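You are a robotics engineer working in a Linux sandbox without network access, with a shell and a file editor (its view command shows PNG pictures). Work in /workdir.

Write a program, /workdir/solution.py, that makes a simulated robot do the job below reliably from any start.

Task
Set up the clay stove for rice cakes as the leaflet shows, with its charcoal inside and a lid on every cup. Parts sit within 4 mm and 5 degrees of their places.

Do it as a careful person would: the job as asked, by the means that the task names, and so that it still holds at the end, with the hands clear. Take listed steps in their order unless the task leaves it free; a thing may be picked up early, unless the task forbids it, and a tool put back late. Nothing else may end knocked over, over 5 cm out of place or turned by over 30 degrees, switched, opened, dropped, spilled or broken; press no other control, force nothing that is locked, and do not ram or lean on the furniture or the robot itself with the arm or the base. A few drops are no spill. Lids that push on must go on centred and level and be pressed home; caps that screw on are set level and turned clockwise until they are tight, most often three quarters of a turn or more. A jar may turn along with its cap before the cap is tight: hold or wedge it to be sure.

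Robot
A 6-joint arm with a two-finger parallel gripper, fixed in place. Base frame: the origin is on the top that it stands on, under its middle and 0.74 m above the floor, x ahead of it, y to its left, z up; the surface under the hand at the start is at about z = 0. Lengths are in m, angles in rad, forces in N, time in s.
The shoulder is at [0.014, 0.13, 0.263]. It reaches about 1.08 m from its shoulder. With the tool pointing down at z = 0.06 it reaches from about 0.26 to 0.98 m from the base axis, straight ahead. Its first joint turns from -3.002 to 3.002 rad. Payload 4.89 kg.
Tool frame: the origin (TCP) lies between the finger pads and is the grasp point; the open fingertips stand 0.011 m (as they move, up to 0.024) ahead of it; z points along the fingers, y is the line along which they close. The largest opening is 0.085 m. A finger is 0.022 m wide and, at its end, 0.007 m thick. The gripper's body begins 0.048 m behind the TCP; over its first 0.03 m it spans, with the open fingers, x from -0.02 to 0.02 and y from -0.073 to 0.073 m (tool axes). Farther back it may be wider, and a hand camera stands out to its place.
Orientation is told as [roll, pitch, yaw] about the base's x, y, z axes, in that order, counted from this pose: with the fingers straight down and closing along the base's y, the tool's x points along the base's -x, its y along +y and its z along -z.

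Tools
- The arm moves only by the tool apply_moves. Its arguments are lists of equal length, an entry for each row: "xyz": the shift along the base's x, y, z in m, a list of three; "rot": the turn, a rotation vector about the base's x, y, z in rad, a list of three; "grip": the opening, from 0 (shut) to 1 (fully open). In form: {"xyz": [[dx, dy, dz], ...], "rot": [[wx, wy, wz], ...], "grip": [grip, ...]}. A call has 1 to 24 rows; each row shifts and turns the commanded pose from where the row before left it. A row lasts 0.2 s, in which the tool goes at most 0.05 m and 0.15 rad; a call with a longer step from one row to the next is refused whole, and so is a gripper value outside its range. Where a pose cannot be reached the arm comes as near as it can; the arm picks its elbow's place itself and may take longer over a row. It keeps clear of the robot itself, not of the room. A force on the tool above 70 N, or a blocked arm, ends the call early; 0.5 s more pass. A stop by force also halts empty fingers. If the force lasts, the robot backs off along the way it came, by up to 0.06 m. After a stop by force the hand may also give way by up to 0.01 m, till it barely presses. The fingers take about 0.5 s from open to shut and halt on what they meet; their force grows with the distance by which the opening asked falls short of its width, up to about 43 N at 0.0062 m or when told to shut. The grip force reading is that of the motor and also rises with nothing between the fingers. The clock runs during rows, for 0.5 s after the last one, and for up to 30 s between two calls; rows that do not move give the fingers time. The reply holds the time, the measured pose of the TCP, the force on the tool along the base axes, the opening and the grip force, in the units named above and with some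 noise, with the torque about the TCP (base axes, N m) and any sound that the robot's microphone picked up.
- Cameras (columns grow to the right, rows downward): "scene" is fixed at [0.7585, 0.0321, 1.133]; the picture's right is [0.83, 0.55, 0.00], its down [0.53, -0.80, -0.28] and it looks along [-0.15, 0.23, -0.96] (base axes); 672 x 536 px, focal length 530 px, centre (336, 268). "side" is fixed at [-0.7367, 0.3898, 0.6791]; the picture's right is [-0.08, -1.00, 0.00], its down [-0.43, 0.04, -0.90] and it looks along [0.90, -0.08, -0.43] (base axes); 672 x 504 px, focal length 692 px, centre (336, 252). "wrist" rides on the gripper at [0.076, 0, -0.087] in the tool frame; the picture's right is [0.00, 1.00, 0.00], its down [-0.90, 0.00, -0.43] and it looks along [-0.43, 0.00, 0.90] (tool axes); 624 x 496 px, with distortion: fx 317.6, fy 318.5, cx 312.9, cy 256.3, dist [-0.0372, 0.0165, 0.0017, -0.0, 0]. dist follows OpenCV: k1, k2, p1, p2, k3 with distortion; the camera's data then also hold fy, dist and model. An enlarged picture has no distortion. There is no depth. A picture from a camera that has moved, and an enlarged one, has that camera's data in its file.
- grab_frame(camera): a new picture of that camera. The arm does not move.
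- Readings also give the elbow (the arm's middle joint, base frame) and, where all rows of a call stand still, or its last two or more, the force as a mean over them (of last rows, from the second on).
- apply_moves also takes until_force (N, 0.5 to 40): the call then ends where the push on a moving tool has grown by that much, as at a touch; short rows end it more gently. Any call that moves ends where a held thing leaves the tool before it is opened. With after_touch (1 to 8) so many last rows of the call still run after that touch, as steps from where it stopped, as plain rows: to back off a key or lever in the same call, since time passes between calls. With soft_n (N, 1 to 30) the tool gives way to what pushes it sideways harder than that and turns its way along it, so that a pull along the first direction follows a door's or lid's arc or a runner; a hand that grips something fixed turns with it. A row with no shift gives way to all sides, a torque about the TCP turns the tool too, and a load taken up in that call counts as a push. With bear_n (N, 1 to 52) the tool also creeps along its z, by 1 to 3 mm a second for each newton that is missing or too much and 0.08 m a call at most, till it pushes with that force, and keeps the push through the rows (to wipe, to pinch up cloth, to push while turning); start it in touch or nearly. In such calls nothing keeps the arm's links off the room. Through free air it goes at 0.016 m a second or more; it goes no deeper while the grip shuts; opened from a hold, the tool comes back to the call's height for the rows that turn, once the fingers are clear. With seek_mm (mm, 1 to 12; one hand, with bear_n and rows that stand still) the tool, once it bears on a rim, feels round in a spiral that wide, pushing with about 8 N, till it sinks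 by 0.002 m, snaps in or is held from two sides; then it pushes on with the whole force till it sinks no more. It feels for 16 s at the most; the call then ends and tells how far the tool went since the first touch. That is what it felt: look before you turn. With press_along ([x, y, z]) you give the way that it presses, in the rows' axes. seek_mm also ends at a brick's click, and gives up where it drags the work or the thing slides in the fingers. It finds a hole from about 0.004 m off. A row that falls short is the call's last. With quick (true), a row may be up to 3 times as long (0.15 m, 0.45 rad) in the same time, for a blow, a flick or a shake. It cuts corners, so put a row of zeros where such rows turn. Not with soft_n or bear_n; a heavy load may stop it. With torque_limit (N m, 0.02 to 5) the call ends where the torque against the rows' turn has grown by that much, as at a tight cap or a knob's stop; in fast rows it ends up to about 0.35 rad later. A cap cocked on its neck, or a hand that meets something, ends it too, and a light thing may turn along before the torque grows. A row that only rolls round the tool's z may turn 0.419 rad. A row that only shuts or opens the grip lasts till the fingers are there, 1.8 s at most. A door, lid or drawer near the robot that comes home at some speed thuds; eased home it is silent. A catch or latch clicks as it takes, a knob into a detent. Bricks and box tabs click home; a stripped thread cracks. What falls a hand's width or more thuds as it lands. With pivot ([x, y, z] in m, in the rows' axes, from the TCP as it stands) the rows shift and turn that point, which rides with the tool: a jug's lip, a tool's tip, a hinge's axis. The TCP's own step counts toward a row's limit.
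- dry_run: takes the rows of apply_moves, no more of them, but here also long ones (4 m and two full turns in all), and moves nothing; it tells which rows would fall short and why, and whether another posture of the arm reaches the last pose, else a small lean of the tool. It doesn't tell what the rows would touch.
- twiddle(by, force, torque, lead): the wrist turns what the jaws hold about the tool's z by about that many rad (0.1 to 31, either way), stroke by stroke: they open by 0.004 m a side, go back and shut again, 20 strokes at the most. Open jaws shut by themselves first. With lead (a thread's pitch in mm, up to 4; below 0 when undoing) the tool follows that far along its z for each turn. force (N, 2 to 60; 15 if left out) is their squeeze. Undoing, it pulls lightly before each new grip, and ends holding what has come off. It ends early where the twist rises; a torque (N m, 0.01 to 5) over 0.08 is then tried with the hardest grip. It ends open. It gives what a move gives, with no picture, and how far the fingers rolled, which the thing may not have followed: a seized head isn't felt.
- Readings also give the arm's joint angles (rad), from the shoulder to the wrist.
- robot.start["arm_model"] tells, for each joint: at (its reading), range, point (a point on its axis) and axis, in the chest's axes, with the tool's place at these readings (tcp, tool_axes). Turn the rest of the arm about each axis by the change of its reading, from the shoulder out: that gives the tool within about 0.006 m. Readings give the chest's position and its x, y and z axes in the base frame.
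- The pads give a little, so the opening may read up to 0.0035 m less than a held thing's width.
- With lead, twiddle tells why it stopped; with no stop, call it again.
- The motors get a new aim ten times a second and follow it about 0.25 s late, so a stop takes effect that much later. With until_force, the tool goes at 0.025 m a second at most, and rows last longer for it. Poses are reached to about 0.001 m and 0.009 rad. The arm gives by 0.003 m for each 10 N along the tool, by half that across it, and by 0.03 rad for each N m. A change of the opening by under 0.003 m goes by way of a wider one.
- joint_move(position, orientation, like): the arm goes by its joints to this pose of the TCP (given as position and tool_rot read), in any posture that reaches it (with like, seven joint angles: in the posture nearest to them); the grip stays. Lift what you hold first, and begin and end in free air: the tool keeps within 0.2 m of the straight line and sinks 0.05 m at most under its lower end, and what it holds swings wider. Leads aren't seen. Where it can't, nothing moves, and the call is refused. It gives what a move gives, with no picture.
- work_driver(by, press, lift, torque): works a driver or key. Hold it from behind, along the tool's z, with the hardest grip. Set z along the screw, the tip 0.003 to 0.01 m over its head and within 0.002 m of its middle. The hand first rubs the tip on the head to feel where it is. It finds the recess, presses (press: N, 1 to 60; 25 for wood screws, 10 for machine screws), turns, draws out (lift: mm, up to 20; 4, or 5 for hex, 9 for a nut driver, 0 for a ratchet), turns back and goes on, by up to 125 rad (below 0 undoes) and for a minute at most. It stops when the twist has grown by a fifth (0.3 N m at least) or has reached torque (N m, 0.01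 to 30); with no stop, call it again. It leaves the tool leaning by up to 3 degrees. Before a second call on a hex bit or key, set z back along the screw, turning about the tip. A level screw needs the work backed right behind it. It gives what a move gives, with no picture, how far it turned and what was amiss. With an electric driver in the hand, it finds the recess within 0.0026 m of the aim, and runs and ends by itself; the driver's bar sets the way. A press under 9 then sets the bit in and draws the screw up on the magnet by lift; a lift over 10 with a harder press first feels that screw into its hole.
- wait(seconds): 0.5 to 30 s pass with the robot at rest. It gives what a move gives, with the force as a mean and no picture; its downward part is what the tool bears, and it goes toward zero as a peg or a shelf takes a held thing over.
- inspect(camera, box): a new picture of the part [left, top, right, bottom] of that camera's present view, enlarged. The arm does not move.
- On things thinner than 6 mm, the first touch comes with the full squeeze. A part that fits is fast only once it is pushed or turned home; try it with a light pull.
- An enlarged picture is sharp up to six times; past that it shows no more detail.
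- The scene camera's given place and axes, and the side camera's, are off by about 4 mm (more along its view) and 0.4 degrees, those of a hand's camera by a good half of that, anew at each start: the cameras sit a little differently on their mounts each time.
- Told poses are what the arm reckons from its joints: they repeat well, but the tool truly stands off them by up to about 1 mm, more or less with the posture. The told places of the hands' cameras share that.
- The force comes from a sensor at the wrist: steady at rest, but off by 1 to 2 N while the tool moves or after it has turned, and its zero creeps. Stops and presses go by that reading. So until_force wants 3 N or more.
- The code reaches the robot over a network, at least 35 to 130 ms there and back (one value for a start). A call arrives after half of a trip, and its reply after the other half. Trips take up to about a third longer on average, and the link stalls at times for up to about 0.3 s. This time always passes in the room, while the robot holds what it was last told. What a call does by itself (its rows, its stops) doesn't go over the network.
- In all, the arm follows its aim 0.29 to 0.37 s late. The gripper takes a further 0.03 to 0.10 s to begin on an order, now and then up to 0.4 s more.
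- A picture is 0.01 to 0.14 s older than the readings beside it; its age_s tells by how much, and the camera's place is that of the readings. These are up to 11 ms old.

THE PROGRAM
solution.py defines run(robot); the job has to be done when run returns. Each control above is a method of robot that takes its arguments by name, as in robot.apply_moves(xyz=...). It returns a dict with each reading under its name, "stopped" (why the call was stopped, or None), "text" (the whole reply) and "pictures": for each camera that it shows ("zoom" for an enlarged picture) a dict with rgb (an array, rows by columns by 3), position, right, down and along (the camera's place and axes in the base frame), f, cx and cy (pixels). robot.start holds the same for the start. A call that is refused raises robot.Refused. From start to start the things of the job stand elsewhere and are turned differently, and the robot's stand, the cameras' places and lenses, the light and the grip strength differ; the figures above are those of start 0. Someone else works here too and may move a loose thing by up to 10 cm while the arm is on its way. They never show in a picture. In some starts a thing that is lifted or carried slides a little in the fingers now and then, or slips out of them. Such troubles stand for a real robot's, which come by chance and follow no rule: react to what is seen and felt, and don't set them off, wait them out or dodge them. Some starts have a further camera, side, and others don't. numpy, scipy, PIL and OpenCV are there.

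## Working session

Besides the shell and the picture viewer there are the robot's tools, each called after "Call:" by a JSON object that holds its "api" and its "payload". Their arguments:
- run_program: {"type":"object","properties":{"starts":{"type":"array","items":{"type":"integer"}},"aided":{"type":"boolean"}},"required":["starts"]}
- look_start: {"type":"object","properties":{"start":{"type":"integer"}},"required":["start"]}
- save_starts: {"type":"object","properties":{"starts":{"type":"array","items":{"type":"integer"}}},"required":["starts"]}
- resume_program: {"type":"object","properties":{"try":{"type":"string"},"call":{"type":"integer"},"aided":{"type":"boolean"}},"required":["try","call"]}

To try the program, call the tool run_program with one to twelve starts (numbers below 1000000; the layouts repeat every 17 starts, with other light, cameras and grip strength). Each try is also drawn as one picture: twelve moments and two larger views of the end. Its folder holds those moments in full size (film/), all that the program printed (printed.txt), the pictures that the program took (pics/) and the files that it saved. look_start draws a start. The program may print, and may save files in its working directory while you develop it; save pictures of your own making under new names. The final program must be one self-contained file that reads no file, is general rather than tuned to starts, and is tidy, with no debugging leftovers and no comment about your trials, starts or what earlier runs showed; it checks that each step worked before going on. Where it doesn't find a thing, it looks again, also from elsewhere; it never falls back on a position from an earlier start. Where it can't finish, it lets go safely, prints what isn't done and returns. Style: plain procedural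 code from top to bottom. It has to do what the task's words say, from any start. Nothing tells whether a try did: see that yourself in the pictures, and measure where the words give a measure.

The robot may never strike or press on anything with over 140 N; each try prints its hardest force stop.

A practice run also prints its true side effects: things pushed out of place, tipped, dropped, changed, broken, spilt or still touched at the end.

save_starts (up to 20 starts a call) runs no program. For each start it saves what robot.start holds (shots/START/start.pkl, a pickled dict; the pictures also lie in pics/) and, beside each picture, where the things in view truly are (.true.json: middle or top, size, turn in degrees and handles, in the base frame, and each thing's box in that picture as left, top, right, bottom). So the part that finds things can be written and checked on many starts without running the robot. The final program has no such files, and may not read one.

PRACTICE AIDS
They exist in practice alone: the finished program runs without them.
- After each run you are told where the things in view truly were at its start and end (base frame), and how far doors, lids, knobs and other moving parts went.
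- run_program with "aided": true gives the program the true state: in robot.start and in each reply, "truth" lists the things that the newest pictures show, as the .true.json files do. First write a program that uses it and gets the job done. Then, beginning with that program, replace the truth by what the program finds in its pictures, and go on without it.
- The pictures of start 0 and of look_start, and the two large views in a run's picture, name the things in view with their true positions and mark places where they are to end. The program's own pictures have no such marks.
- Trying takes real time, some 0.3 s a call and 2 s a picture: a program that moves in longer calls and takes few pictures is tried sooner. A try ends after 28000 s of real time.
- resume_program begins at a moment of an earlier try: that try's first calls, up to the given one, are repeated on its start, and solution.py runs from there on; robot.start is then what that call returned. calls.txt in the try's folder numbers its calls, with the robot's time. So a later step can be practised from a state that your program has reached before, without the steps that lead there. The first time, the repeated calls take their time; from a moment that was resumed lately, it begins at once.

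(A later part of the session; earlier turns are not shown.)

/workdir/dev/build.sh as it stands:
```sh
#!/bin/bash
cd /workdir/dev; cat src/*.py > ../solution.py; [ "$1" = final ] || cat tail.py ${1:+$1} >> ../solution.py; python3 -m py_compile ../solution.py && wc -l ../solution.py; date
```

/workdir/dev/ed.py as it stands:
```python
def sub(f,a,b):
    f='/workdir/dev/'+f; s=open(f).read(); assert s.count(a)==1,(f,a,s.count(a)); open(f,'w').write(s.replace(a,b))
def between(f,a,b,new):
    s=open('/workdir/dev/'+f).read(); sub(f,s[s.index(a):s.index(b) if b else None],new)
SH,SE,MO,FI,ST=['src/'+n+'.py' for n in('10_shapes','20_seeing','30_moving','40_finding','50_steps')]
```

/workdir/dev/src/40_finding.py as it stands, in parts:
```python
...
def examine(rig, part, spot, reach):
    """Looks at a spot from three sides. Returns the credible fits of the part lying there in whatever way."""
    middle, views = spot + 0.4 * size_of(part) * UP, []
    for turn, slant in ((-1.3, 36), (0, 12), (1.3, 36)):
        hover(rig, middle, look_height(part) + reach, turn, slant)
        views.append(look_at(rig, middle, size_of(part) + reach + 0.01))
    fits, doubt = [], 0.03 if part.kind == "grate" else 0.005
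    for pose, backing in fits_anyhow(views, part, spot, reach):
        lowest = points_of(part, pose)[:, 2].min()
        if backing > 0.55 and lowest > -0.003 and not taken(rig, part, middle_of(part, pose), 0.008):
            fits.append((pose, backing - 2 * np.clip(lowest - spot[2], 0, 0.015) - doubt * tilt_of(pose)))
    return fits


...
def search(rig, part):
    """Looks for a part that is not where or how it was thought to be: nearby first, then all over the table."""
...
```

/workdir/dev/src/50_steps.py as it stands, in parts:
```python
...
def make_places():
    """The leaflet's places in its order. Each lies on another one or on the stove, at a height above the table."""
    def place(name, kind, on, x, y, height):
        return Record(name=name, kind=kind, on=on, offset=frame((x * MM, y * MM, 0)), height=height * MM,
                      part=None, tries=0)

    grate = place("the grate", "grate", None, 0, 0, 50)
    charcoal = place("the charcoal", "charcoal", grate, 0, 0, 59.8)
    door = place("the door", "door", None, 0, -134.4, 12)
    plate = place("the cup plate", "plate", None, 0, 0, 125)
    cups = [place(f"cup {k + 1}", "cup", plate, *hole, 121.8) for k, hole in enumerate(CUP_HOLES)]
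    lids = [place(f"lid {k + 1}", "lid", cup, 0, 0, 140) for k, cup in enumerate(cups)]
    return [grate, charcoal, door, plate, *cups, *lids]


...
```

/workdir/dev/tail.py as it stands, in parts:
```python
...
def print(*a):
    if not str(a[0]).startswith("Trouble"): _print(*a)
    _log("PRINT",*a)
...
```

```bash
cd /workdir; grep "PRINT\|!!\|NOT SEATED\|PARKED\|FALLEN\|PULLS\|ANY" runs/019*/log.txt | cut -c1-220; for d in runs/019*; do echo -n "$d ff: "; grep TOOK $d/log.txt | awk '{printf "%s ", $NF}'; echo; done; cat dev/digest.py | head -40; python3 dev/digest.py runs/019* | cut -c1-250 | tail -40
```

```text
runs/019_start100/log.txt:[82 115.4]   PULLS (0, 0.04, 0) [89.7, 219.2, 32.7] ypr [80.1, 17.0, -0.0] -> [536.5, 366.0, 108.9] ypr [85.2, 17.1, 0.0]
runs/019_start100/log.txt:[83 115.4]   PULLS (0, 0, 0.04) [89.7, 219.2, 32.7] ypr [80.1, 17.0, -0.0] -> [536.5, 366.0, 108.9] ypr [85.2, 17.1, 0.0]
runs/019_start100/log.txt:[84 115.4]   PULLS (0.04, 0, 0) [89.7, 219.2, 32.7] ypr [80.1, 17.0, -0.0] -> [536.5, 366.0, 108.9] ypr [85.2, 17.1, 0.0]
runs/019_start100/log.txt:[452 597.3] PRINT The stove is set up.
runs/019_start49/log.txt:[84 110.2]   PULLS (0, 0.04, 0) [89.4, 219.6, 32.7] ypr [79.9, 17.0, -0.0] -> [536.2, 366.1, 109.0] ypr [84.5, 16.9, 0.0]
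runs/019_start49/log.txt:[85 110.2]   PULLS (0, 0, 0.04) [89.4, 219.6, 32.7] ypr [79.9, 17.0, -0.0] -> [536.2, 366.1, 109.0] ypr [84.5, 16.9, 0.0]
runs/019_start49/log.txt:[86 110.2]   PULLS (0.04, 0, 0) [89.4, 219.6, 32.7] ypr [79.9, 17.0, -0.0] -> [536.2, 366.1, 109.0] ypr [84.5, 16.9, 0.0]
runs/019_start49/log.txt:[172 227.8]   ANY [204.0, 401.0, 0.0] 0.046400000000000004 [0.94, 0.94, 0.94, 0.94, 0.94, 0.94, 0.94, 0.94, 0.94, 0.9, 0.9, 0.9, 0.9, 0.9, 0.9, 0.9, 0.9, 0.9]
runs/019_start49/log.txt:[475 614.5] PRINT The stove is set up.
runs/019_start53/log.txt:[161 220.8]   ANY [333.0, 383.0, 0.0] 0.046400000000000004 [0.87, 0.87, 0.87, 0.87, 0.87, 0.87, 0.87, 0.87, 0.87, 0.84, 0.85, 0.85, 0.84, 0.84, 0.84, 0.84, 0.85, 0.85]
runs/019_start53/log.txt:[466 616.0] PRINT The stove is set up.
runs/019_start54/log.txt:[163 225.6]   ANY [204.0, 422.0, 0.0] 0.046400000000000004 [0.94, 0.94, 0.95, 0.94, 0.94, 0.94, 0.94, 0.95, 0.94, 0.9, 0.91, 0.91, 0.9, 0.9, 0.9, 0.9, 0.91, 0.91]
runs/019_start54/log.txt:[466 608.4] PRINT The stove is set up.
runs/019_start55/log.txt:[84 111.5]   PULLS (0, 0.04, 0) [101.6, 219.8, 32.7] ypr [79.0, 17.1, 0.0] -> [532.5, 352.7, 108.9] ypr [87.9, 17.3, -0.0]
runs/019_start55/log.txt:[85 111.5]   PULLS (0, 0, 0.04) [101.6, 219.8, 32.7] ypr [79.0, 17.1, 0.0] -> [532.5, 352.7, 108.9] ypr [87.9, 17.3, -0.0]
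runs/019_start55/log.txt:[86 111.5]   PULLS (0.04, 0, 0) [101.6, 219.8, 32.7] ypr [79.0, 17.1, 0.0] -> [532.5, 352.7, 108.9] ypr [87.9, 17.3, -0.0]
runs/019_start55/log.txt:[351 466.9] PRINT Trouble with lid 4: the lid has been moved.
runs/019_start55/log.txt:[502 629.7] PRINT The stove is set up.
runs/019_start56/log.txt:[92 135.0] PARKED [18.2, 550.9, 83.7] ypr [67.4, 21.9, 0.0]
runs/019_start56/log.txt:[472 632.6] PRINT The stove is set up.
runs/019_start57/log.txt:[81 112.7] PRINT Trouble with the grate: the grate is caught on something.
runs/019_start57/log.txt:[87 125.4] PRINT Trouble with the grate: the grate has slipped out.
runs/019_start57/log.txt:[106 149.2]   ANY [432.0, 65.0, 0.0] 0.03 [0.95, 0.95, 0.95, 0.95, 0.95, 0.95, 0.95, 0.95, 0.95, 0.96, 0.95, 0.95, 0.95, 0.95, 0.96, 0.95, 0.95, 0.95]
runs/019_start57/log.txt:[162 251.6] PARKED [480.8, 116.9, 95.6] ypr [60.0, 22.1, 0.0]
runs/019_start57/log.txt:[511 674.0] PRINT The stove is set up.
runs/019_start58/log.txt:[459 628.6] PRINT The stove is set up.
runs/019_start59/log.txt:[439 588.0] PRINT The stove is set up.
runs/019_start60/log.txt:[88 132.4] PARKED [53.6, 546.3, 83.8] ypr [47.0, 21.6, -0.1]
runs/019_start60/log.txt:[242 346.5] !! apply_moves [0.7805, 0.0997, 0.1099] [0.3, -0.3, 0.5] ['stopped in row 8: the held thing left the tool; the commanded pose is now the measured one']
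runs/019_start60/log.txt:[242 349.0] PRINT Trouble with cup 3: stopped in row 8: the held thing left the tool; the commanded pose is now the measured one.
runs/019_start60/log.txt:[263 376.3]   ANY [792.0, 80.0, 0.0] 0.03 [1.0, 1.0, 1.0, 0.99, 1.0, 1.0, 0.99, 1.0, 0.99, 0.77, 0.77, 0.77, 0.77, 0.78, 0.77, 0.77, 0.75, 0.7]
runs/019_start60/log.txt:[536 735.8] PRINT The stove is set up.
runs/019_start66/log.txt:[87 108.1]   PULLS (0, 0.04, 0) [89.2, 219.0, 32.7] ypr [80.4, 17.0, 0.0] -> [536.3, 365.6, 108.8] ypr [85.4, 17.1, 0.0]
runs/019_start66/log.txt:[88 108.1]   PULLS (0, 0, 0.04) [89.2, 219.0, 32.7] ypr [80.4, 17.0, 0.0] -> [536.3, 365.6, 108.8] ypr [85.4, 17.1, 0.0]
runs/019_start66/log.txt:[89 108.1]   PULLS (0.04, 0, 0) [89.2, 219.0, 32.7] ypr [80.4, 17.0, 0.0] -> [536.3, 365.6, 108.8] ypr [85.4, 17.1, 0.0]
runs/019_start66/log.txt:[252 331.8]   ANY [723.0, 248.0, 0.0] 0.03 [0.99, 0.99, 0.99, 0.99, 0.99, 0.99, 0.99, 0.99, 0.99, 0.8, 0.8, 0.79, 0.78, 0.78, 0.79, 0.79, 0.79, 0.81]
runs/019_start66/log.txt:[481 614.5] PRINT The stove is set up.
runs/019_start83/log.txt:[90 118.1]   PULLS (0, 0.04, 0) [89.2, 219.5, 32.7] ypr [80.4, 17.0, -0.0] -> [536.6, 366.5, 108.8] ypr [85.4, 17.0, -0.2]
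runs/019_start83/log.txt:[91 118.1]   PULLS (0, 0, 0.04) [89.2, 219.5, 32.7] ypr [80.4, 17.0, -0.0] -> [536.6, 366.5, 108.8] ypr [85.4, 17.0, -0.2]
runs/019_start83/log.txt:[92 118.1]   PULLS (0.04, 0, 0) [89.2, 219.5, 32.7] ypr [80.4, 17.0, -0.0] -> [536.6, 366.5, 108.8] ypr [85.4, 17.0, -0.2]
runs/019_start83/log.txt:[451 592.4] PRINT The stove is set up.
runs/019_start100 ff: 26.2 25.9 26.0 25.4 26.1 26.1 25.6 25.9 25.7 25.7 25.7 25.5 25.7 26.3 25.7 26.0 
runs/019_start49 ff: 23.3 23.7 23.8 24.0 23.4 23.7 24.1 23.3 23.3 23.8 23.8 23.8 23.8 23.6 24.4 23.5 
runs/019_start53 ff: 34.9 34.5 35.0 34.5 34.7 34.6 34.8 34.8 34.8 35.3 34.5 34.9 35.1 34.5 34.5 34.9 
runs/019_start54 ff: 32.3 31.7 31.8 31.5 31.5 32.0 31.5 32.0 31.4 31.8 32.3 31.9 32.1 31.9 31.7 32.1 
runs/019_start55 ff: 42.0 41.7 42.2 41.5 41.7 41.6 41.9 41.1 42.2 41.7 41.2 42.1 41.7 41.8 41.5 41.4 
runs/019_start56 ff: 38.9 38.7 38.4 38.3 38.9 38.4 39.0 39.0 38.8 38.7 39.1 38.9 38.8 39.1 39.1 39.1 39.4 
runs/019_start57 ff: 42.7 42.5 42.5 42.8 42.3 42.7 43.0 42.9 43.0 42.6 43.0 43.0 42.9 42.2 42.4 42.5 42.9 42.7 
runs/019_start58 ff: 40.8 41.1 40.6 40.9 40.6 40.8 40.1 40.8 41.0 40.9 41.0 41.0 40.6 40.9 40.6 40.3 
runs/019_start59 ff: 25.8 26.0 25.7 26.0 25.7 26.5 26.0 25.6 26.3 25.6 25.8 25.4 25.3 25.5 25.2 25.9 
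runs/019_start60 ff: 26.5 26.3 26.7 26.9 26.4 26.9 26.5 27.1 26.6 26.3 26.6 26.6 26.6 26.7 26.9 26.5 26.5 26.1 
runs/019_start66 ff: 20.0 19.8 19.8 19.9 20.1 20.0 19.7 19.7 20.2 20.1 19.8 19.8 20.0 20.1 20.1 20.1 
runs/019_start83 ff: 37.3 37.9 38.6 37.6 38.0 37.8 37.7 37.9 37.3 38.1 37.6 37.7 38.3 38.2 38.0 37.7 
import sys,re,collections,numpy as np
for folder in sys.argv[1:]:
    L=open(folder+'/log.txt').read().splitlines(); print('==',folder,L[-1][:14])
    S=collections.defaultdict(list); last=''
    for l in L:
        m=re.search(r'fit (\w+) (\w+) s=([\d.]+) .* tilt ([\d.]+) d=(\[.*\])',l)
        show=False
        if m:
            s=float(m[3]); d=np.array(eval(m[5])); S[m[1][:5]+':'+m[2]].append(s)
            show=s<0.6 or (m[1]=='check_load' and (abs(d).max()>5 or float(m[4])>5)) or (m[1]=='measure' and abs(d).max()>9) or (m[1]=="check_seat" and (abs(d).max()>2.3 or float(m[4])>2))
        if re.search('PRINT|!!|NOT|MOVED|Error|File',l): show=True
        if 'lower True' in l and 'load' in l and last=='lower': show=True
        if 'lower True' in l and 'load' not in l: show=True
        if 'lower True' in l and 'load' in l: last='lower'
        elif 'SEATED' in l or 'TOOK' in l: last=''
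        if show: print(l[:150])
    print('  min support',{k:min(v) for k,v in S.items() if min(v)<0.75})
[466 608.4] PRINT The stove is set up.
  min support {'measu:PLATE': 0.08}
== runs/019_start55 [502 629.7] cp
[122 163.7]   fit measure DOOR_IN_HOLDER s=0.91 [459.9, 87.7, 8.4] yaw 20.0 tilt 0.0 d=[-11.1, 7.7, 0.4]
[351 466.9] PRINT Trouble with lid 4: the lid has been moved.
[351 466.9]   fit measure LID s=0.09 [816.9, 459.1, 1.6] yaw 0.0 tilt 0.0 d=[6.9, -6.1, 1.6]
[502 629.7] PRINT The stove is set up.
  min support {'measu:LID': 0.09}
== runs/019_start56 [472 632.6] cp
[472 632.6] PRINT The stove is set up.
  min support {}
== runs/019_start57 [511 674.0] cp
[81 112.7] PRINT Trouble with the grate: the grate is caught on something.
[87 125.4] PRINT Trouble with the grate: the grate has slipped out.
[511 674.0] PRINT The stove is set up.
  min support {}
== runs/019_start58 [459 628.6] cp
[459 628.6] PRINT The stove is set up.
  min support {'check:LID': 0.73}
== runs/019_start59 [439 588.0] cp
[439 588.0] PRINT The stove is set up.
  min support {}
== runs/019_start60 [536 735.8] cp
[156 230.0]   fit check_load DOOR s=0.97 [533.4, 167.9, 64.3] yaw -3.5 tilt 0.4 d=[-0.3, -0.5, -6.1]
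[162 237.2]   lower True [533.3, 163.9, 129.8] ypr [86.3, -7.8, 0.0] load at [533.3, 166.8, 51.5] yaw -3.5 tilt 0.2 F[0.1, 0.1, 1.0] gap 0.0299 ff 27.
[166 243.8]   lower True [532.7, 166.6, 89.8] ypr [86.3, -7.8, 0.0] load at [532.8, 169.5, 11.5] yaw -3.5 tilt 0.2 F[0.1, 0.2, 0.3] gap 0.0299 ff 27.4
[242 346.5] !! apply_moves [0.7805, 0.0997, 0.1099] [0.3, -0.3, 0.5] ['stopped in row 8: the held thing left the tool; the commanded pose is now the m
[242 349.0] PRINT Trouble with cup 3: stopped in row 8: the held thing left the tool; the commanded pose is now the measured one.
[281 414.2]   fit check_seat DOOR_SEAT s=1.00 [532.9, 171.2, 12.0] yaw -3.3 tilt 1.3 d=[-0.3, 2.5, 0.0]
[536 735.8] PRINT The stove is set up.
  min support {}
== runs/019_start66 [481 614.5] cp
[230 293.6]   fit measure CUP s=0.10 [763.4, 249.6, -0.1] yaw 0.0 tilt 0.0 d=[-16.6, -10.4, -0.1]
[277 377.6]   fit measure CUP s=1.00 [858.6, 123.7, -0.7] yaw 0.0 tilt 0.0 d=[0.6, -10.3, -0.7]
[481 614.5] PRINT The stove is set up.
  min support {'measu:CUP': 0.1}
== runs/019_start83 [451 592.4] cp
[148 206.7]   fit check_seat DOOR_SEAT s=1.00 [548.4, 230.2, 12.1] yaw 5.4 tilt 1.5 d=[0.6, 2.5, 0.1]
[451 592.4] PRINT The stove is set up.
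  min support {}
```

View /workdir/runs/019_start49/film.png

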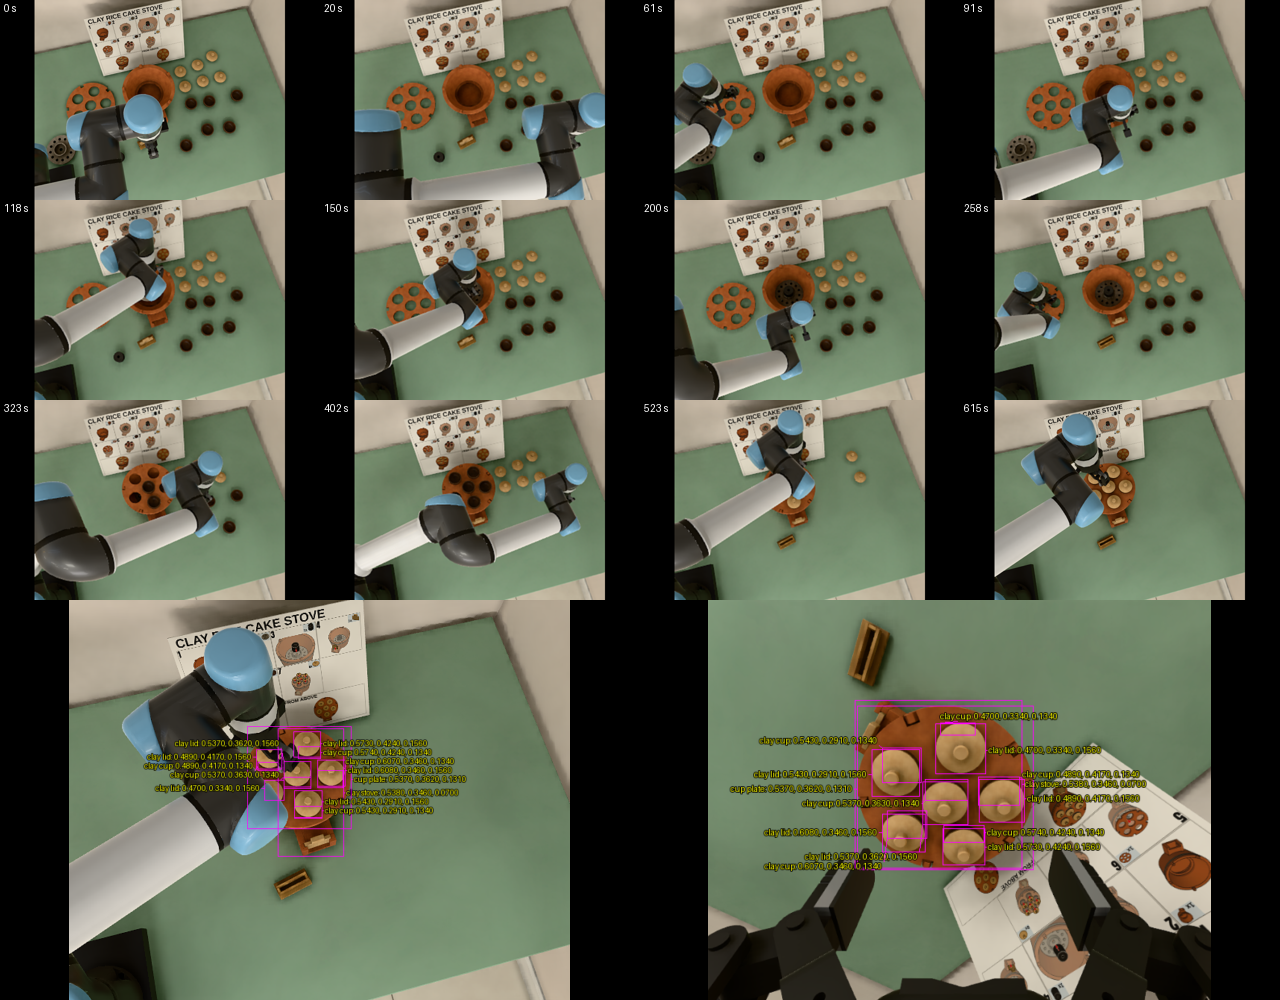

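```bash
cd /workdir; sed -n 12,50p runs/019_start57/log.txt | cut -c1-200; python3 - <<'E'
import pickle,numpy as np
c=pickle.load(open('runs/019_start57/calls.pkl','rb'))
for i in range(76,89):
    x=c[i]; r=x[2]
    if x[0]=='apply_moves': print(i,len(x[1]['xyz']),np.round(np.sum(x[1]['xyz'],0)*1000,1),x[1].get('until_force'),r['position'],r['ft_force'],r['ft_torque'],r['finger_gap'],r['finger_force'],r['stopped'])
E
grep -n "caught\|slipped out" runs/0*/log.txt | cut -c1-160
```

```text
[63 93.0]   lower False [518.3, 194.2, 149.6] ypr [90.1, 0.0, -0.2]  F[-0.2, -0.2, 0.1] gap 0.0851 ff 0.0
[64 93.0]   fit measure_mouth STOVE_MOUTH s=0.99 [517.7, 344.6, 0.0] yaw 0.3 tilt 0.0 d=[0.3, 0.5, 0.0]
[69 97.7]   fit measure GRATE s=0.99 [206.1, 82.3, 0.1] yaw 4.7 tilt 0.0 d=[-0.9, 2.3, 0.1]
[73 102.7]   lower False [239.8, 97.7, 79.3] ypr [24.6, 32.1, -0.2]  F[-0.2, 0.0, 0.2] gap 0.072 ff 0.1
[75 102.7]   fit measure GRATE s=0.95 [205.7, 82.1, 0.4] yaw 4.7 tilt 0.0 d=[-0.3, -0.2, 0.4]
[77 107.4]   lower False [212.9, 85.7, 33.4] ypr [24.6, 32.0, -0.2]  F[-0.1, 0.0, -0.3] gap 0.072 ff 0.0
[78 107.4]   fit measure GRATE s=0.93 [205.8, 82.2, 0.3] yaw 4.7 tilt 0.0 d=[0.1, 0.1, 0.3]
[79 109.0] TOOK grate  [213.0, 85.4, 33.0] ypr [24.7, 32.0, -0.1] F[-0.4, 1.8, 3.6] gap 0.058 ff 42.7
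[81 112.7]   lower True [237.9, 85.6, 43.6] ypr [24.6, 32.0, -0.0] load at [230.7, 81.9, 10.2] yaw 4.6 tilt 0.2 F[-2.1, 0.3, 4.7] gap 0.054 ff 42.6
[81 112.7] PRINT Trouble with the grate: the grate is caught on something.
[86 123.9]   lower False [447.9, 71.8, 57.3] ypr [24.8, 31.9, 0.2] load at [440.7, 68.2, 23.9] yaw 4.7 tilt 0.0 F[0.0, 0.2, -2.5] gap 0.0535 ff 43.0
[87 125.4] PRINT Trouble with the grate: the grate has slipped out.
[97 140.1]   lower False [398.0, 134.9, 149.3] ypr [-64.6, -36.1, 0.1]  F[-0.1, 0.2, 0.0] gap 0.0851 ff 0.1
[106 149.2]   ANY [432.0, 65.0, 0.0] 0.03 [0.95, 0.95, 0.95, 0.95, 0.95, 0.95, 0.95, 0.95, 0.95, 0.96, 0.95, 0.95, 0.95, 0.95, 0.96, 0.95, 0.95, 0.95]
[106 149.2]   fit anyhow GRATE s=0.96 [433.0, 66.0, 10.5] yaw -85.6 tilt 179.7 d=[1.0, 1.0, 10.5]
[114 178.5]   fit measure_top STOVE_RIM s=0.80 [517.6, 344.3, -0.5] yaw 0.2 tilt 0.0 d=[0.1, 0.2, -0.5]
[118 186.6]   lower False [517.8, 194.3, 149.5] ypr [90.2, 0.1, 0.2]  F[0.0, 0.0, 0.0] gap 0.0851 ff 0.1
[119 186.6]   fit measure_mouth STOVE_MOUTH s=1.00 [517.8, 344.6, 0.0] yaw 0.2 tilt 0.0 d=[0.2, 0.3, 0.0]
[123 195.3]   lower False [433.2, 65.8, 85.7] ypr [14.4, -0.1, -0.2]  F[-0.2, -0.6, 0.1] gap 0.072 ff 0.1
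[125 195.3]   fit measure GRATE s=0.97 [433.2, 65.8, 0.2] yaw -85.7 tilt 0.0 d=[0.3, -0.1, 0.2]
[127 200.1]   lower False [433.5, 65.7, 30.4] ypr [14.4, -0.1, -0.2]  F[0.1, -0.2, -0.1] gap 0.072 ff 0.1
[128 200.1]   fit measure GRATE s=0.96 [433.1, 66.2, 0.4] yaw -85.7 tilt 0.0 d=[-0.1, 0.4, 0.4]
[129 201.6] TOOK grate  [433.2, 65.8, 30.7] ypr [14.3, -0.0, -0.1] F[0.8, -0.7, -0.1] gap 0.0571 ff 42.5
[133 211.1]   lower False [517.9, 344.0, 107.2] ypr [10.2, 0.0, -0.2] load at [517.6, 344.5, 76.5] yaw -89.9 tilt 0.2 F[0.5, 0.1, -2.1] gap 0.0571 ff 43.1
[134 211.1]   fit check_load GRATE s=0.95 [517.6, 343.8, 76.9] yaw -90.2 tilt 0.0 d=[-0.1, -0.7, 0.4]
[134 211.1]   held [-0.5, -0.1, -30.3] yaw -100.4 tilt 0.2 F[0.5, 0.1, -2.1] gap 0.0571 ff 43.1
[136 214.7]   lower True [518.1, 343.9, 80.6] ypr [10.7, -0.1, -0.2] load at [517.7, 343.7, 50.3] yaw -89.7 tilt 0.1 F[0.1, 0.2, -2.6] gap 0.0571 ff 42.6
[139 217.2]   fit check_seat GRATE_SEAT s=1.00 [518.0, 344.1, 50.1] yaw 0.2 tilt 0.2 d=[0.4, -0.2, 0.1]
[139 217.2] SEATED the grate [0.4, -0.2, 0.1] yaw -0.0 tilt 0.2
[143 223.1]   lower False [240.2, 202.0, 97.6] ypr [50.1, 12.0, 0.2]  F[0.3, 0.4, -0.3] gap 0.0605 ff 0.1
[148 227.8]   lower False [183.7, 185.5, 95.6] ypr [59.7, 22.1, 0.0]  F[-0.2, -0.1, 0.0] gap 0.0605 ff 0.0
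[150 227.8]   fit measure CHARCOAL s=0.93 [176.2, 163.9, -0.1] yaw 0.0 tilt 0.0 d=[5.2, -0.1, -0.1]
[152 232.9]   lower False [178.7, 168.0, 44.7] ypr [59.7, 22.0, 0.0]  F[-0.1, -0.3, -0.3] gap 0.0605 ff 0.2
[153 232.9]   fit measure CHARCOAL s=0.96 [176.1, 163.8, 0.2] yaw 0.0 tilt 0.0 d=[-0.1, -0.0, 0.2]
[154 234.4] TOOK charcoal  [178.3, 167.5, 44.3] ypr [59.9, 22.0, 0.0] F[1.0, 0.2, 0.1] gap 0.044 ff 42.5
[159 246.6]   lower False [470.5, 99.5, 68.8] ypr [60.0, 21.9, -0.1] load at [468.2, 95.4, 24.0] yaw -0.2 tilt 0.3 F[-0.4, -0.3, -0.2] gap 0.044 ff 43.0
[160 249.0]   lower True [470.7, 99.4, 44.8] ypr [60.0, 21.9, -0.1] load at [468.4, 95.3, -0.0] yaw -0.2 tilt 0.3 F[0.2, 0.8, 0.6] gap 0.044 ff 42.8
[162 251.6] PARKED [480.8, 116.9, 95.6] ypr [60.0, 22.1, 0.0]
[166 259.9]   lower False [468.6, 95.2, 97.3] ypr [9.9, 0.0, 0.3]  F[-0.1, -0.1, 0.4] gap 0.0599 ff 0.1
76 7 [-11.   -5.2 -19.5] 5 [0.2129, 0.0857, 0.0334] [-0.1, 0.0, -0.3] [0.01, 0.01, 0.0] 0.072 0.0 None
78 2 [0. 0. 0.] None [0.213, 0.0858, 0.0334] [-0.4, 1.8, 3.6] [-0.2, -0.25, 0.07] 0.058 42.7 None
79 2 [0. 0. 9.] None [0.2124, 0.0857, 0.042] [0.2, 0.6, -2.9] [-0.06, 0.05, 0.0] 0.058 43.1 None
80 5 [25.  0.  0.] 8 [0.2379, 0.0856, 0.0436] [-2.1, 0.3, 4.7] [-0.15, -0.08, -0.01] 0.054 42.6 stopped in row 5: the force on the tool changed by as much as was asked; the commanded pose now lies on the row's line, as far along as the tool got
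83 17 [210.3 -13.9 147.4] None [0.4487, 0.0712, 0.1902] [0.1, 0.0, -1.9] [0.01, -0.05, 0.0] 0.0535 42.9 None
84 24 [-1.000e-01  1.000e-01 -1.167e+02] 6 [0.4483, 0.0721, 0.0726] [0.6, -0.4, -2.4] [0.06, 0.05, -0.03] 0.0535 42.7 None
85 3 [ -0.    0.  -14.6] 6 [0.4479, 0.0718, 0.0573] [0.0, 0.2, -2.5] [0.0, -0.01, 0.01] 0.0535 43.0 None
86 12 [  0.   0. -30.] 4 [0.4491, 0.0717, 0.0486] [0.3, 0.2, 6.8] [-0.01, 0.02, -0.03] 0.042 0.4 stopped in row 5: the force on the tool changed by as much as was asked; the commanded pose now lies on the row's line, as far along as the tool got
87 2 [0. 0. 0.] None [0.4491, 0.0717, 0.0486] [0.1, -0.2, -0.6] [0.0, 0.05, -0.03] 0.072 0.0 None
88 3 [19.3  8.7 34. ] None [0.4675, 0.0805, 0.0803] [0.0, 0.1, -0.7] [-0.05, 0.03, 0.0] 0.072 0.2 None
runs/015_start30/log.txt:56:[141 225.6] PRINT Trouble with the cup plate: the plate has slipped out.
runs/019_start57/log.txt:21:[81 112.7] PRINT Trouble with the grate: the grate is caught on something.
runs/019_start57/log.txt:23:[87 125.4] PRINT Trouble with the grate: the grate has slipped out.
```

```bash
cd /workdir; grep -n -A14 "TOOK door" runs/019_start60/log.txt | cut -c1-200; grep mouth runs/019_start60/log.txt; python3 - <<'E'
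import pickle,numpy as np
c=pickle.load(open('runs/019_start60/calls.pkl','rb'))
for i in range(150,170):
    x=c[i]; r=x[2]
    if x[0]=='apply_moves': print(i,len(x[1]['xyz']),np.round(np.sum(x[1]['xyz'],0)*1000,1),x[1].get('until_force'),r['position'],r['ft_force'],r['ft_torque'],r['finger_gap'],r['finger_force'],(r['stopped'] or '')[:30])
E
python3 - <<'E'
import glob,re
for f in sorted(glob.glob('/workdir/runs/01[589]*/log.txt')):
    L=open(f).read().splitlines(); n=0; out=[]
    for l in L:
        if 'TOOK' in l: n=0; k=l.split()[3]
        if 'fit check_load' in l: n+=1
        if 'SEATED' in l and n>1: out.append((k,n)); n=0
    d=[re.search(r'SEATED the door (.*)',l)[1] for l in L if 'SEATED the door' in l]
    print(f[14:26],out,d)
E
```

```text
53:[151 221.3] TOOK door  [438.0, 94.4, 80.8] ypr [81.4, -7.0, -0.0] F[0.1, 0.2, 0.9] gap 0.0299 ff 26.9
54-[155 230.0]   lower False [533.3, 165.7, 142.6] ypr [86.3, -7.1, -0.1] load at [533.8, 168.3, 70.3] yaw -3.4 tilt 0.2 F[0.4, 0.5, -0.4] gap 0.0299 ff 26.5
55-[156 230.0]   fit check_load DOOR s=0.97 [533.4, 167.9, 64.3] yaw -3.5 tilt 0.4 d=[-0.3, -0.5, -6.1]
56-[156 230.0]   held [-7.6, 0.1, -78.0] yaw -89.8 tilt 7.5 F[0.4, 0.5, -0.4] gap 0.0299 ff 26.5
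57-[158 233.0]   lower True [533.1, 165.7, 129.8] ypr [86.3, -7.1, -0.0] load at [533.1, 167.8, 51.4] yaw -3.5 tilt 0.4 F[-0.6, 0.5, 1.2] gap 0.0299 ff 26.9
58-[160 234.2]   fit check_load DOOR s=0.97 [533.1, 168.3, 64.2] yaw -3.4 tilt 0.3 d=[-0.0, -0.1, 0.0]
59-[160 234.2]   held [-7.7, 0.1, -78.0] yaw -89.8 tilt 7.6 F[-0.4, 0.2, -0.4] gap 0.0299 ff 26.7
60-[162 237.2]   lower True [533.3, 163.9, 129.8] ypr [86.3, -7.8, 0.0] load at [533.3, 166.8, 51.5] yaw -3.5 tilt 0.2 F[0.1, 0.1, 1.0] gap 0.0299 ff 27.1
61-[164 238.6]   fit check_load DOOR s=0.97 [533.9, 168.0, 64.4] yaw -3.5 tilt 0.2 d=[0.1, -0.0, 0.0]
62-[164 238.6]   held [-7.7, 0.1, -78.0] yaw -89.8 tilt 7.6 F[0.0, -0.3, -0.8] gap 0.0299 ff 26.9
63-[166 243.8]   lower True [532.7, 166.6, 89.8] ypr [86.3, -7.8, 0.0] load at [532.8, 169.5, 11.5] yaw -3.5 tilt 0.2 F[0.1, 0.2, 0.3] gap 0.0299 ff 27.4
64-[169 246.5]   fit check_seat DOOR_SEAT s=1.00 [533.2, 170.9, 11.7] yaw -3.3 tilt 1.3 d=[0.0, 2.2, -0.3]
65-[169 246.5] SEATED the door [-0.1, 2.2, -0.3] yaw 0.0 tilt 1.3
66-[173 254.6]   lower False [265.8, 369.3, 80.3] ypr [79.8, 0.0, 0.0]  F[-0.9, 0.0, -0.4] gap 0.0416 ff 0.1
67-[175 254.6]   fit measure PLATE s=0.97 [230.6, 375.6, 0.0] yaw 7.7 tilt 0.0 d=[-0.2, -0.2, 0.0]
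[64 96.6]   fit measure_mouth STOVE_MOUTH s=0.96 [541.0, 302.9, 0.0] yaw -3.4 tilt 0.0 d=[-0.6, -0.4, 0.0]
[276 409.5]   fit measure_mouth STOVE_MOUTH s=0.95 [541.1, 303.0, 0.0] yaw -3.4 tilt 0.0 d=[-0.9, -0.6, 0.0]
[505 710.6]   fit measure_mouth STOVE_MOUTH s=0.95 [541.2, 302.9, 0.0] yaw -3.4 tilt 0.0 d=[-0.8, -0.3, 0.0]
150 2 [0. 0. 0.] None [0.4378, 0.0938, 0.0803] [0.1, 0.2, 0.9] [-0.03, -0.01, 0.0] 0.0299 26.9 
153 14 [ 94.9  71.7 146.9] None [0.5329, 0.1655, 0.2272] [-0.6, -0.5, -1.1] [0.05, -0.09, -0.04] 0.0299 26.7 
154 18 [ -0.    0.2 -85.3] 6 [0.5333, 0.1657, 0.1426] [0.4, 0.5, -0.4] [-0.08, 0.06, 0.03] 0.0299 26.5 
156 2 [ 0.1  0.  -4. ] None [0.5332, 0.1658, 0.1384] [0.7, 0.3, -0.3] [-0.03, 0.1, 0.03] 0.0299 27.0 
157 17 [ -0.1   0.1 -53. ] 4 [0.5331, 0.1657, 0.1298] [-0.6, 0.5, 1.2] [-0.06, -0.06, 0.0] 0.0299 26.9 stopped in row 4: the force on
158 2 [-0.   0.1 12.5] None [0.5331, 0.1658, 0.1426] [-0.4, 0.2, -0.4] [-0.04, -0.05, -0.02] 0.0299 26.7 
160 2 [-0.1 -0.7 -4.1] None [0.5335, 0.1644, 0.1391] [0.0, 0.5, -0.6] [-0.06, 0.0, 0.0] 0.0299 26.5 
161 17 [ -0.2   0.3 -53.2] 4 [0.5333, 0.1639, 0.1298] [0.1, 0.1, 1.0] [-0.06, -0.04, 0.01] 0.0299 27.1 stopped in row 4: the force on
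162 2 [-0.1  0.2 12.5] None [0.5333, 0.1649, 0.1427] [0.0, -0.3, -0.8] [0.05, 0.0, -0.02] 0.0299 26.9 
164 2 [ 0.1  1.7 -4.1] None [0.5331, 0.1665, 0.1385] [-0.1, -0.1, -0.5] [0.01, -0.02, 0.0] 0.0299 26.6 
165 17 [  0.    0.1 -53.1] 4 [0.5327, 0.1666, 0.0898] [0.1, 0.2, 0.3] [-0.03, 0.02, 0.0] 0.0299 27.4 stopped in row 15: the force o
166 2 [0. 0. 0.] None [0.5327, 0.1666, 0.0897] [0.0, 0.3, -0.1] [-0.03, 0.02, 0.0] 0.0439 0.0 
167 3 [-0.4 -7.3 54.5] None [0.5321, 0.1596, 0.1444] [-0.3, 0.1, -0.3] [-0.02, -0.02, -0.02] 0.0439 0.0 
015_start12/ [] ['[0.1, 1.8, 0.1] yaw -0.2 tilt 1.4', '[0.2, 2.1, 0.3] yaw -0.0 tilt 1.5', '[0.1, 2.1, 0.0] yaw -0.1 tilt 1.6']
015_start27/ [] ['[0.4, 2.0, -0.1] yaw -0.0 tilt 1.3', '[0.6, 1.9, -0.1] yaw 0.1 tilt 1.3']
015_start28/ [] ['[0.1, 0.9, -0.5] yaw 0.1 tilt 1.2', '[-0.2, 1.1, -0.4] yaw 0.1 tilt 1.0']
015_start29/ [] ['[-0.0, 1.5, -0.3] yaw -0.1 tilt 1.3', '[-0.1, 1.6, -0.4] yaw -0.1 tilt 1.1']
015_start30/ [] ['[-0.3, 1.9, -0.0] yaw 0.1 tilt 1.6', '[-0.3, 1.3, 0.2] yaw -0.0 tilt 1.3']
015_start31/ [] ['[-0.3, 1.4, -0.3] yaw -0.1 tilt 1.6', '[-0.4, 1.4, -0.2] yaw -0.2 tilt 1.3']
015_start34/ [] ['[0.2, 1.2, -0.0] yaw 0.2 tilt 1.1', '[0.2, 0.9, 0.1] yaw 0.2 tilt 1.2']
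015_start40/ [] ['[0.4, 2.2, -0.1] yaw 0.3 tilt 1.3', '[0.5, 2.0, -0.2] yaw 0.3 tilt 1.2']
018_start41/ [] ['[-0.4, 1.3, -0.2] yaw 0.1 tilt 1.1', '[-0.3, 1.4, -0.1] yaw 0.2 tilt 1.1', '[-0.5, 1.5, -0.1] yaw 0.2 tilt 1.2']
018_start42/ [] ['[0.1, 2.0, -0.3] yaw -0.1 tilt 1.3', '[0.3, 1.9, -0.3] yaw -0.0 tilt 1.2']
018_start43/ [] ['[0.8, 1.4, -0.2] yaw 0.2 tilt 1.2', '[0.9, 1.3, -0.1] yaw 0.1 tilt 1.1']
018_start44/ [] ['[-0.2, 2.2, -0.3] yaw 0.1 tilt 1.5', '[-0.2, 1.9, 0.1] yaw 0.0 tilt 1.3', '[-0.2, 1.9, -0.2] yaw -0.0 tilt 1.4', '[-0.0, 1.6, -0.1] yaw -0.1 tilt 1.3']
018_start45/ [] ['[0.3, 1.4, -0.5] yaw -0.3 tilt 1.7', '[0.1, 1.4, 0.0] yaw -0.3 tilt 1.4', '[0.5, 1.0, 0.1] yaw -0.4 tilt 1.4', '[0.0, 0.9, -0.1] yaw -0.4 tilt 1.3']
018_start46/ [] ['[-1.0, 1.2, -0.1] yaw 0.1 tilt 1.4', '[-0.7, 1.0, -0.2] yaw 0.1 tilt 1.3', '[-0.7, 0.5, -0.1] yaw 0.1 tilt 1.1', '[-1.1, 0.7, -0.4] yaw 0.1 tilt 1.1']
018_start47/ [] ['[0.1, 1.1, -0.1] yaw 0.0 tilt 1.1', '[0.1, 1.7, -0.5] yaw -0.0 tilt 1.2']
018_start48/ [] ['[-0.6, 1.2, -0.1] yaw -0.0 tilt 1.0', '[-0.2, 1.5, -0.0] yaw -0.0 tilt 1.2', '[-0.4, 1.4, -0.1] yaw -0.0 tilt 1.2']
018_start49/ [] []
018_start50/ [] ['[-0.5, 0.9, -0.4] yaw 0.1 tilt 1.5', '[-0.4, 1.5, -0.3] yaw 0.0 tilt 1.5']
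018_start51/ [] ['[0.1, 1.5, 0.2] yaw 0.0 tilt 1.4', '[0.2, 1.2, 0.3] yaw -0.0 tilt 1.4']
018_start52/ [] ['[-0.4, 0.8, -0.4] yaw -0.1 tilt 1.1', '[-0.5, 0.6, -0.4] yaw -0.1 tilt 1.1']
019_start100 [] ['[0.3, 0.9, -0.1] yaw -0.1 tilt 1.3', '[0.7, 1.1, -0.0] yaw -0.3 tilt 1.3']
019_start49/ [] ['[-0.2, 2.2, -0.0] yaw -0.2 tilt 1.6', '[-0.4, 1.4, 0.0] yaw -0.2 tilt 1.2']
019_start53/ [] ['[0.6, 2.0, -0.1] yaw 0.1 tilt 1.3', '[0.2, 1.9, -0.3] yaw -0.0 tilt 1.3']
019_start54/ [] ['[0.2, 1.6, -0.3] yaw 0.4 tilt 1.3', '[0.2, 1.8, -0.1] yaw 0.4 tilt 1.5']
019_start55/ [] ['[-0.4, 1.4, -0.2] yaw -0.1 tilt 1.1', '[-0.7, 1.1, -0.1] yaw -0.0 tilt 1.1', '[-0.8, 1.2, -0.3] yaw -0.1 tilt 1.1']
019_start56/ [] ['[-0.2, 1.1, 0.3] yaw -0.0 tilt 1.2', '[-0.1, 1.5, 0.0] yaw -0.1 tilt 1.2']
019_start57/ [] ['[0.4, 0.8, -0.6] yaw -0.1 tilt 0.9', '[0.3, 1.4, -0.4] yaw -0.1 tilt 1.4']
019_start58/ [] ['[0.1, 0.9, -0.6] yaw 0.2 tilt 0.9', '[0.4, 1.6, -0.2] yaw 0.1 tilt 1.2']
019_start59/ [] ['[0.2, 1.1, -0.0] yaw -0.1 tilt 1.1', '[-0.0, 0.8, -0.1] yaw -0.1 tilt 1.2']
019_start60/ [('door', 3)] ['[-0.1, 2.2, -0.3] yaw 0.0 tilt 1.3', '[-0.4, 2.4, 0.0] yaw 0.1 tilt 1.3', '[-0.3, 2.3, -0.1] yaw 0.1 tilt 1.2']
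019_start66/ [] ['[0.5, 1.5, -0.6] yaw 0.3 tilt 1.5', '[0.8, 1.1, -0.5] yaw 0.2 tilt 1.3']
019_start83/ [] ['[0.8, 2.5, 0.1] yaw -0.1 tilt 1.5', '[0.9, 2.0, -0.2] yaw -0.1 tilt 1.3']
```

```bash
cd /workdir/dev; python3 - <<'E'
from ed import *
sub(ST,"0, -134.4, 12)","0, -134.2, 12)")
sub(FI,'''    """Looks at a spot from three sides. Returns the credible fits of the part lying there in whatever way."""
''','''    """Looks at a spot from three sides. Returns the credible fits of the part lying there in whatever way.

    Fits that float or are overturned count for less, most of all for the grate, whose two sides look alike.
    """
''')
E
cat src/*.py > /tmp/all.py; awk 'length>120{print FILENAME": "FNR": "length}' /tmp/all.py; python3 - <<'E'
import ast,re
s=open('/tmp/all.py').read(); t=ast.parse(s)
names=[n.name for n in t.body if isinstance(n,(ast.FunctionDef,ast.ClassDef))]+[x.id for n in t.body if isinstance(n,ast.Assign) for tt in n.targets for x in ast.walk(tt) if isinstance(x,ast.Name)]
print([n for n in names if len(re.findall(r'\b'+n+r'\b',s))<2])
for f in t.body:
    if isinstance(f,ast.FunctionDef):
        st={x.id for x in ast.walk(f) if isinstance(x,ast.Name) and isinstance(x.ctx,ast.Store)}|{a.arg for a in f.args.args}
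        ld={x.id for x in ast.walk(f) if isinstance(x,ast.Name) and isinstance(x.ctx,ast.Load)}
        u=st-ld-{'_'}
        if u: print(f.name,u)
E
python3 -m pyflakes /tmp/all.py 2>&1 | head; ./build.sh
```

```text
[]
python3.13: No module named pyflakes
1723 ../solution.py
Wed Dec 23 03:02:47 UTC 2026
```

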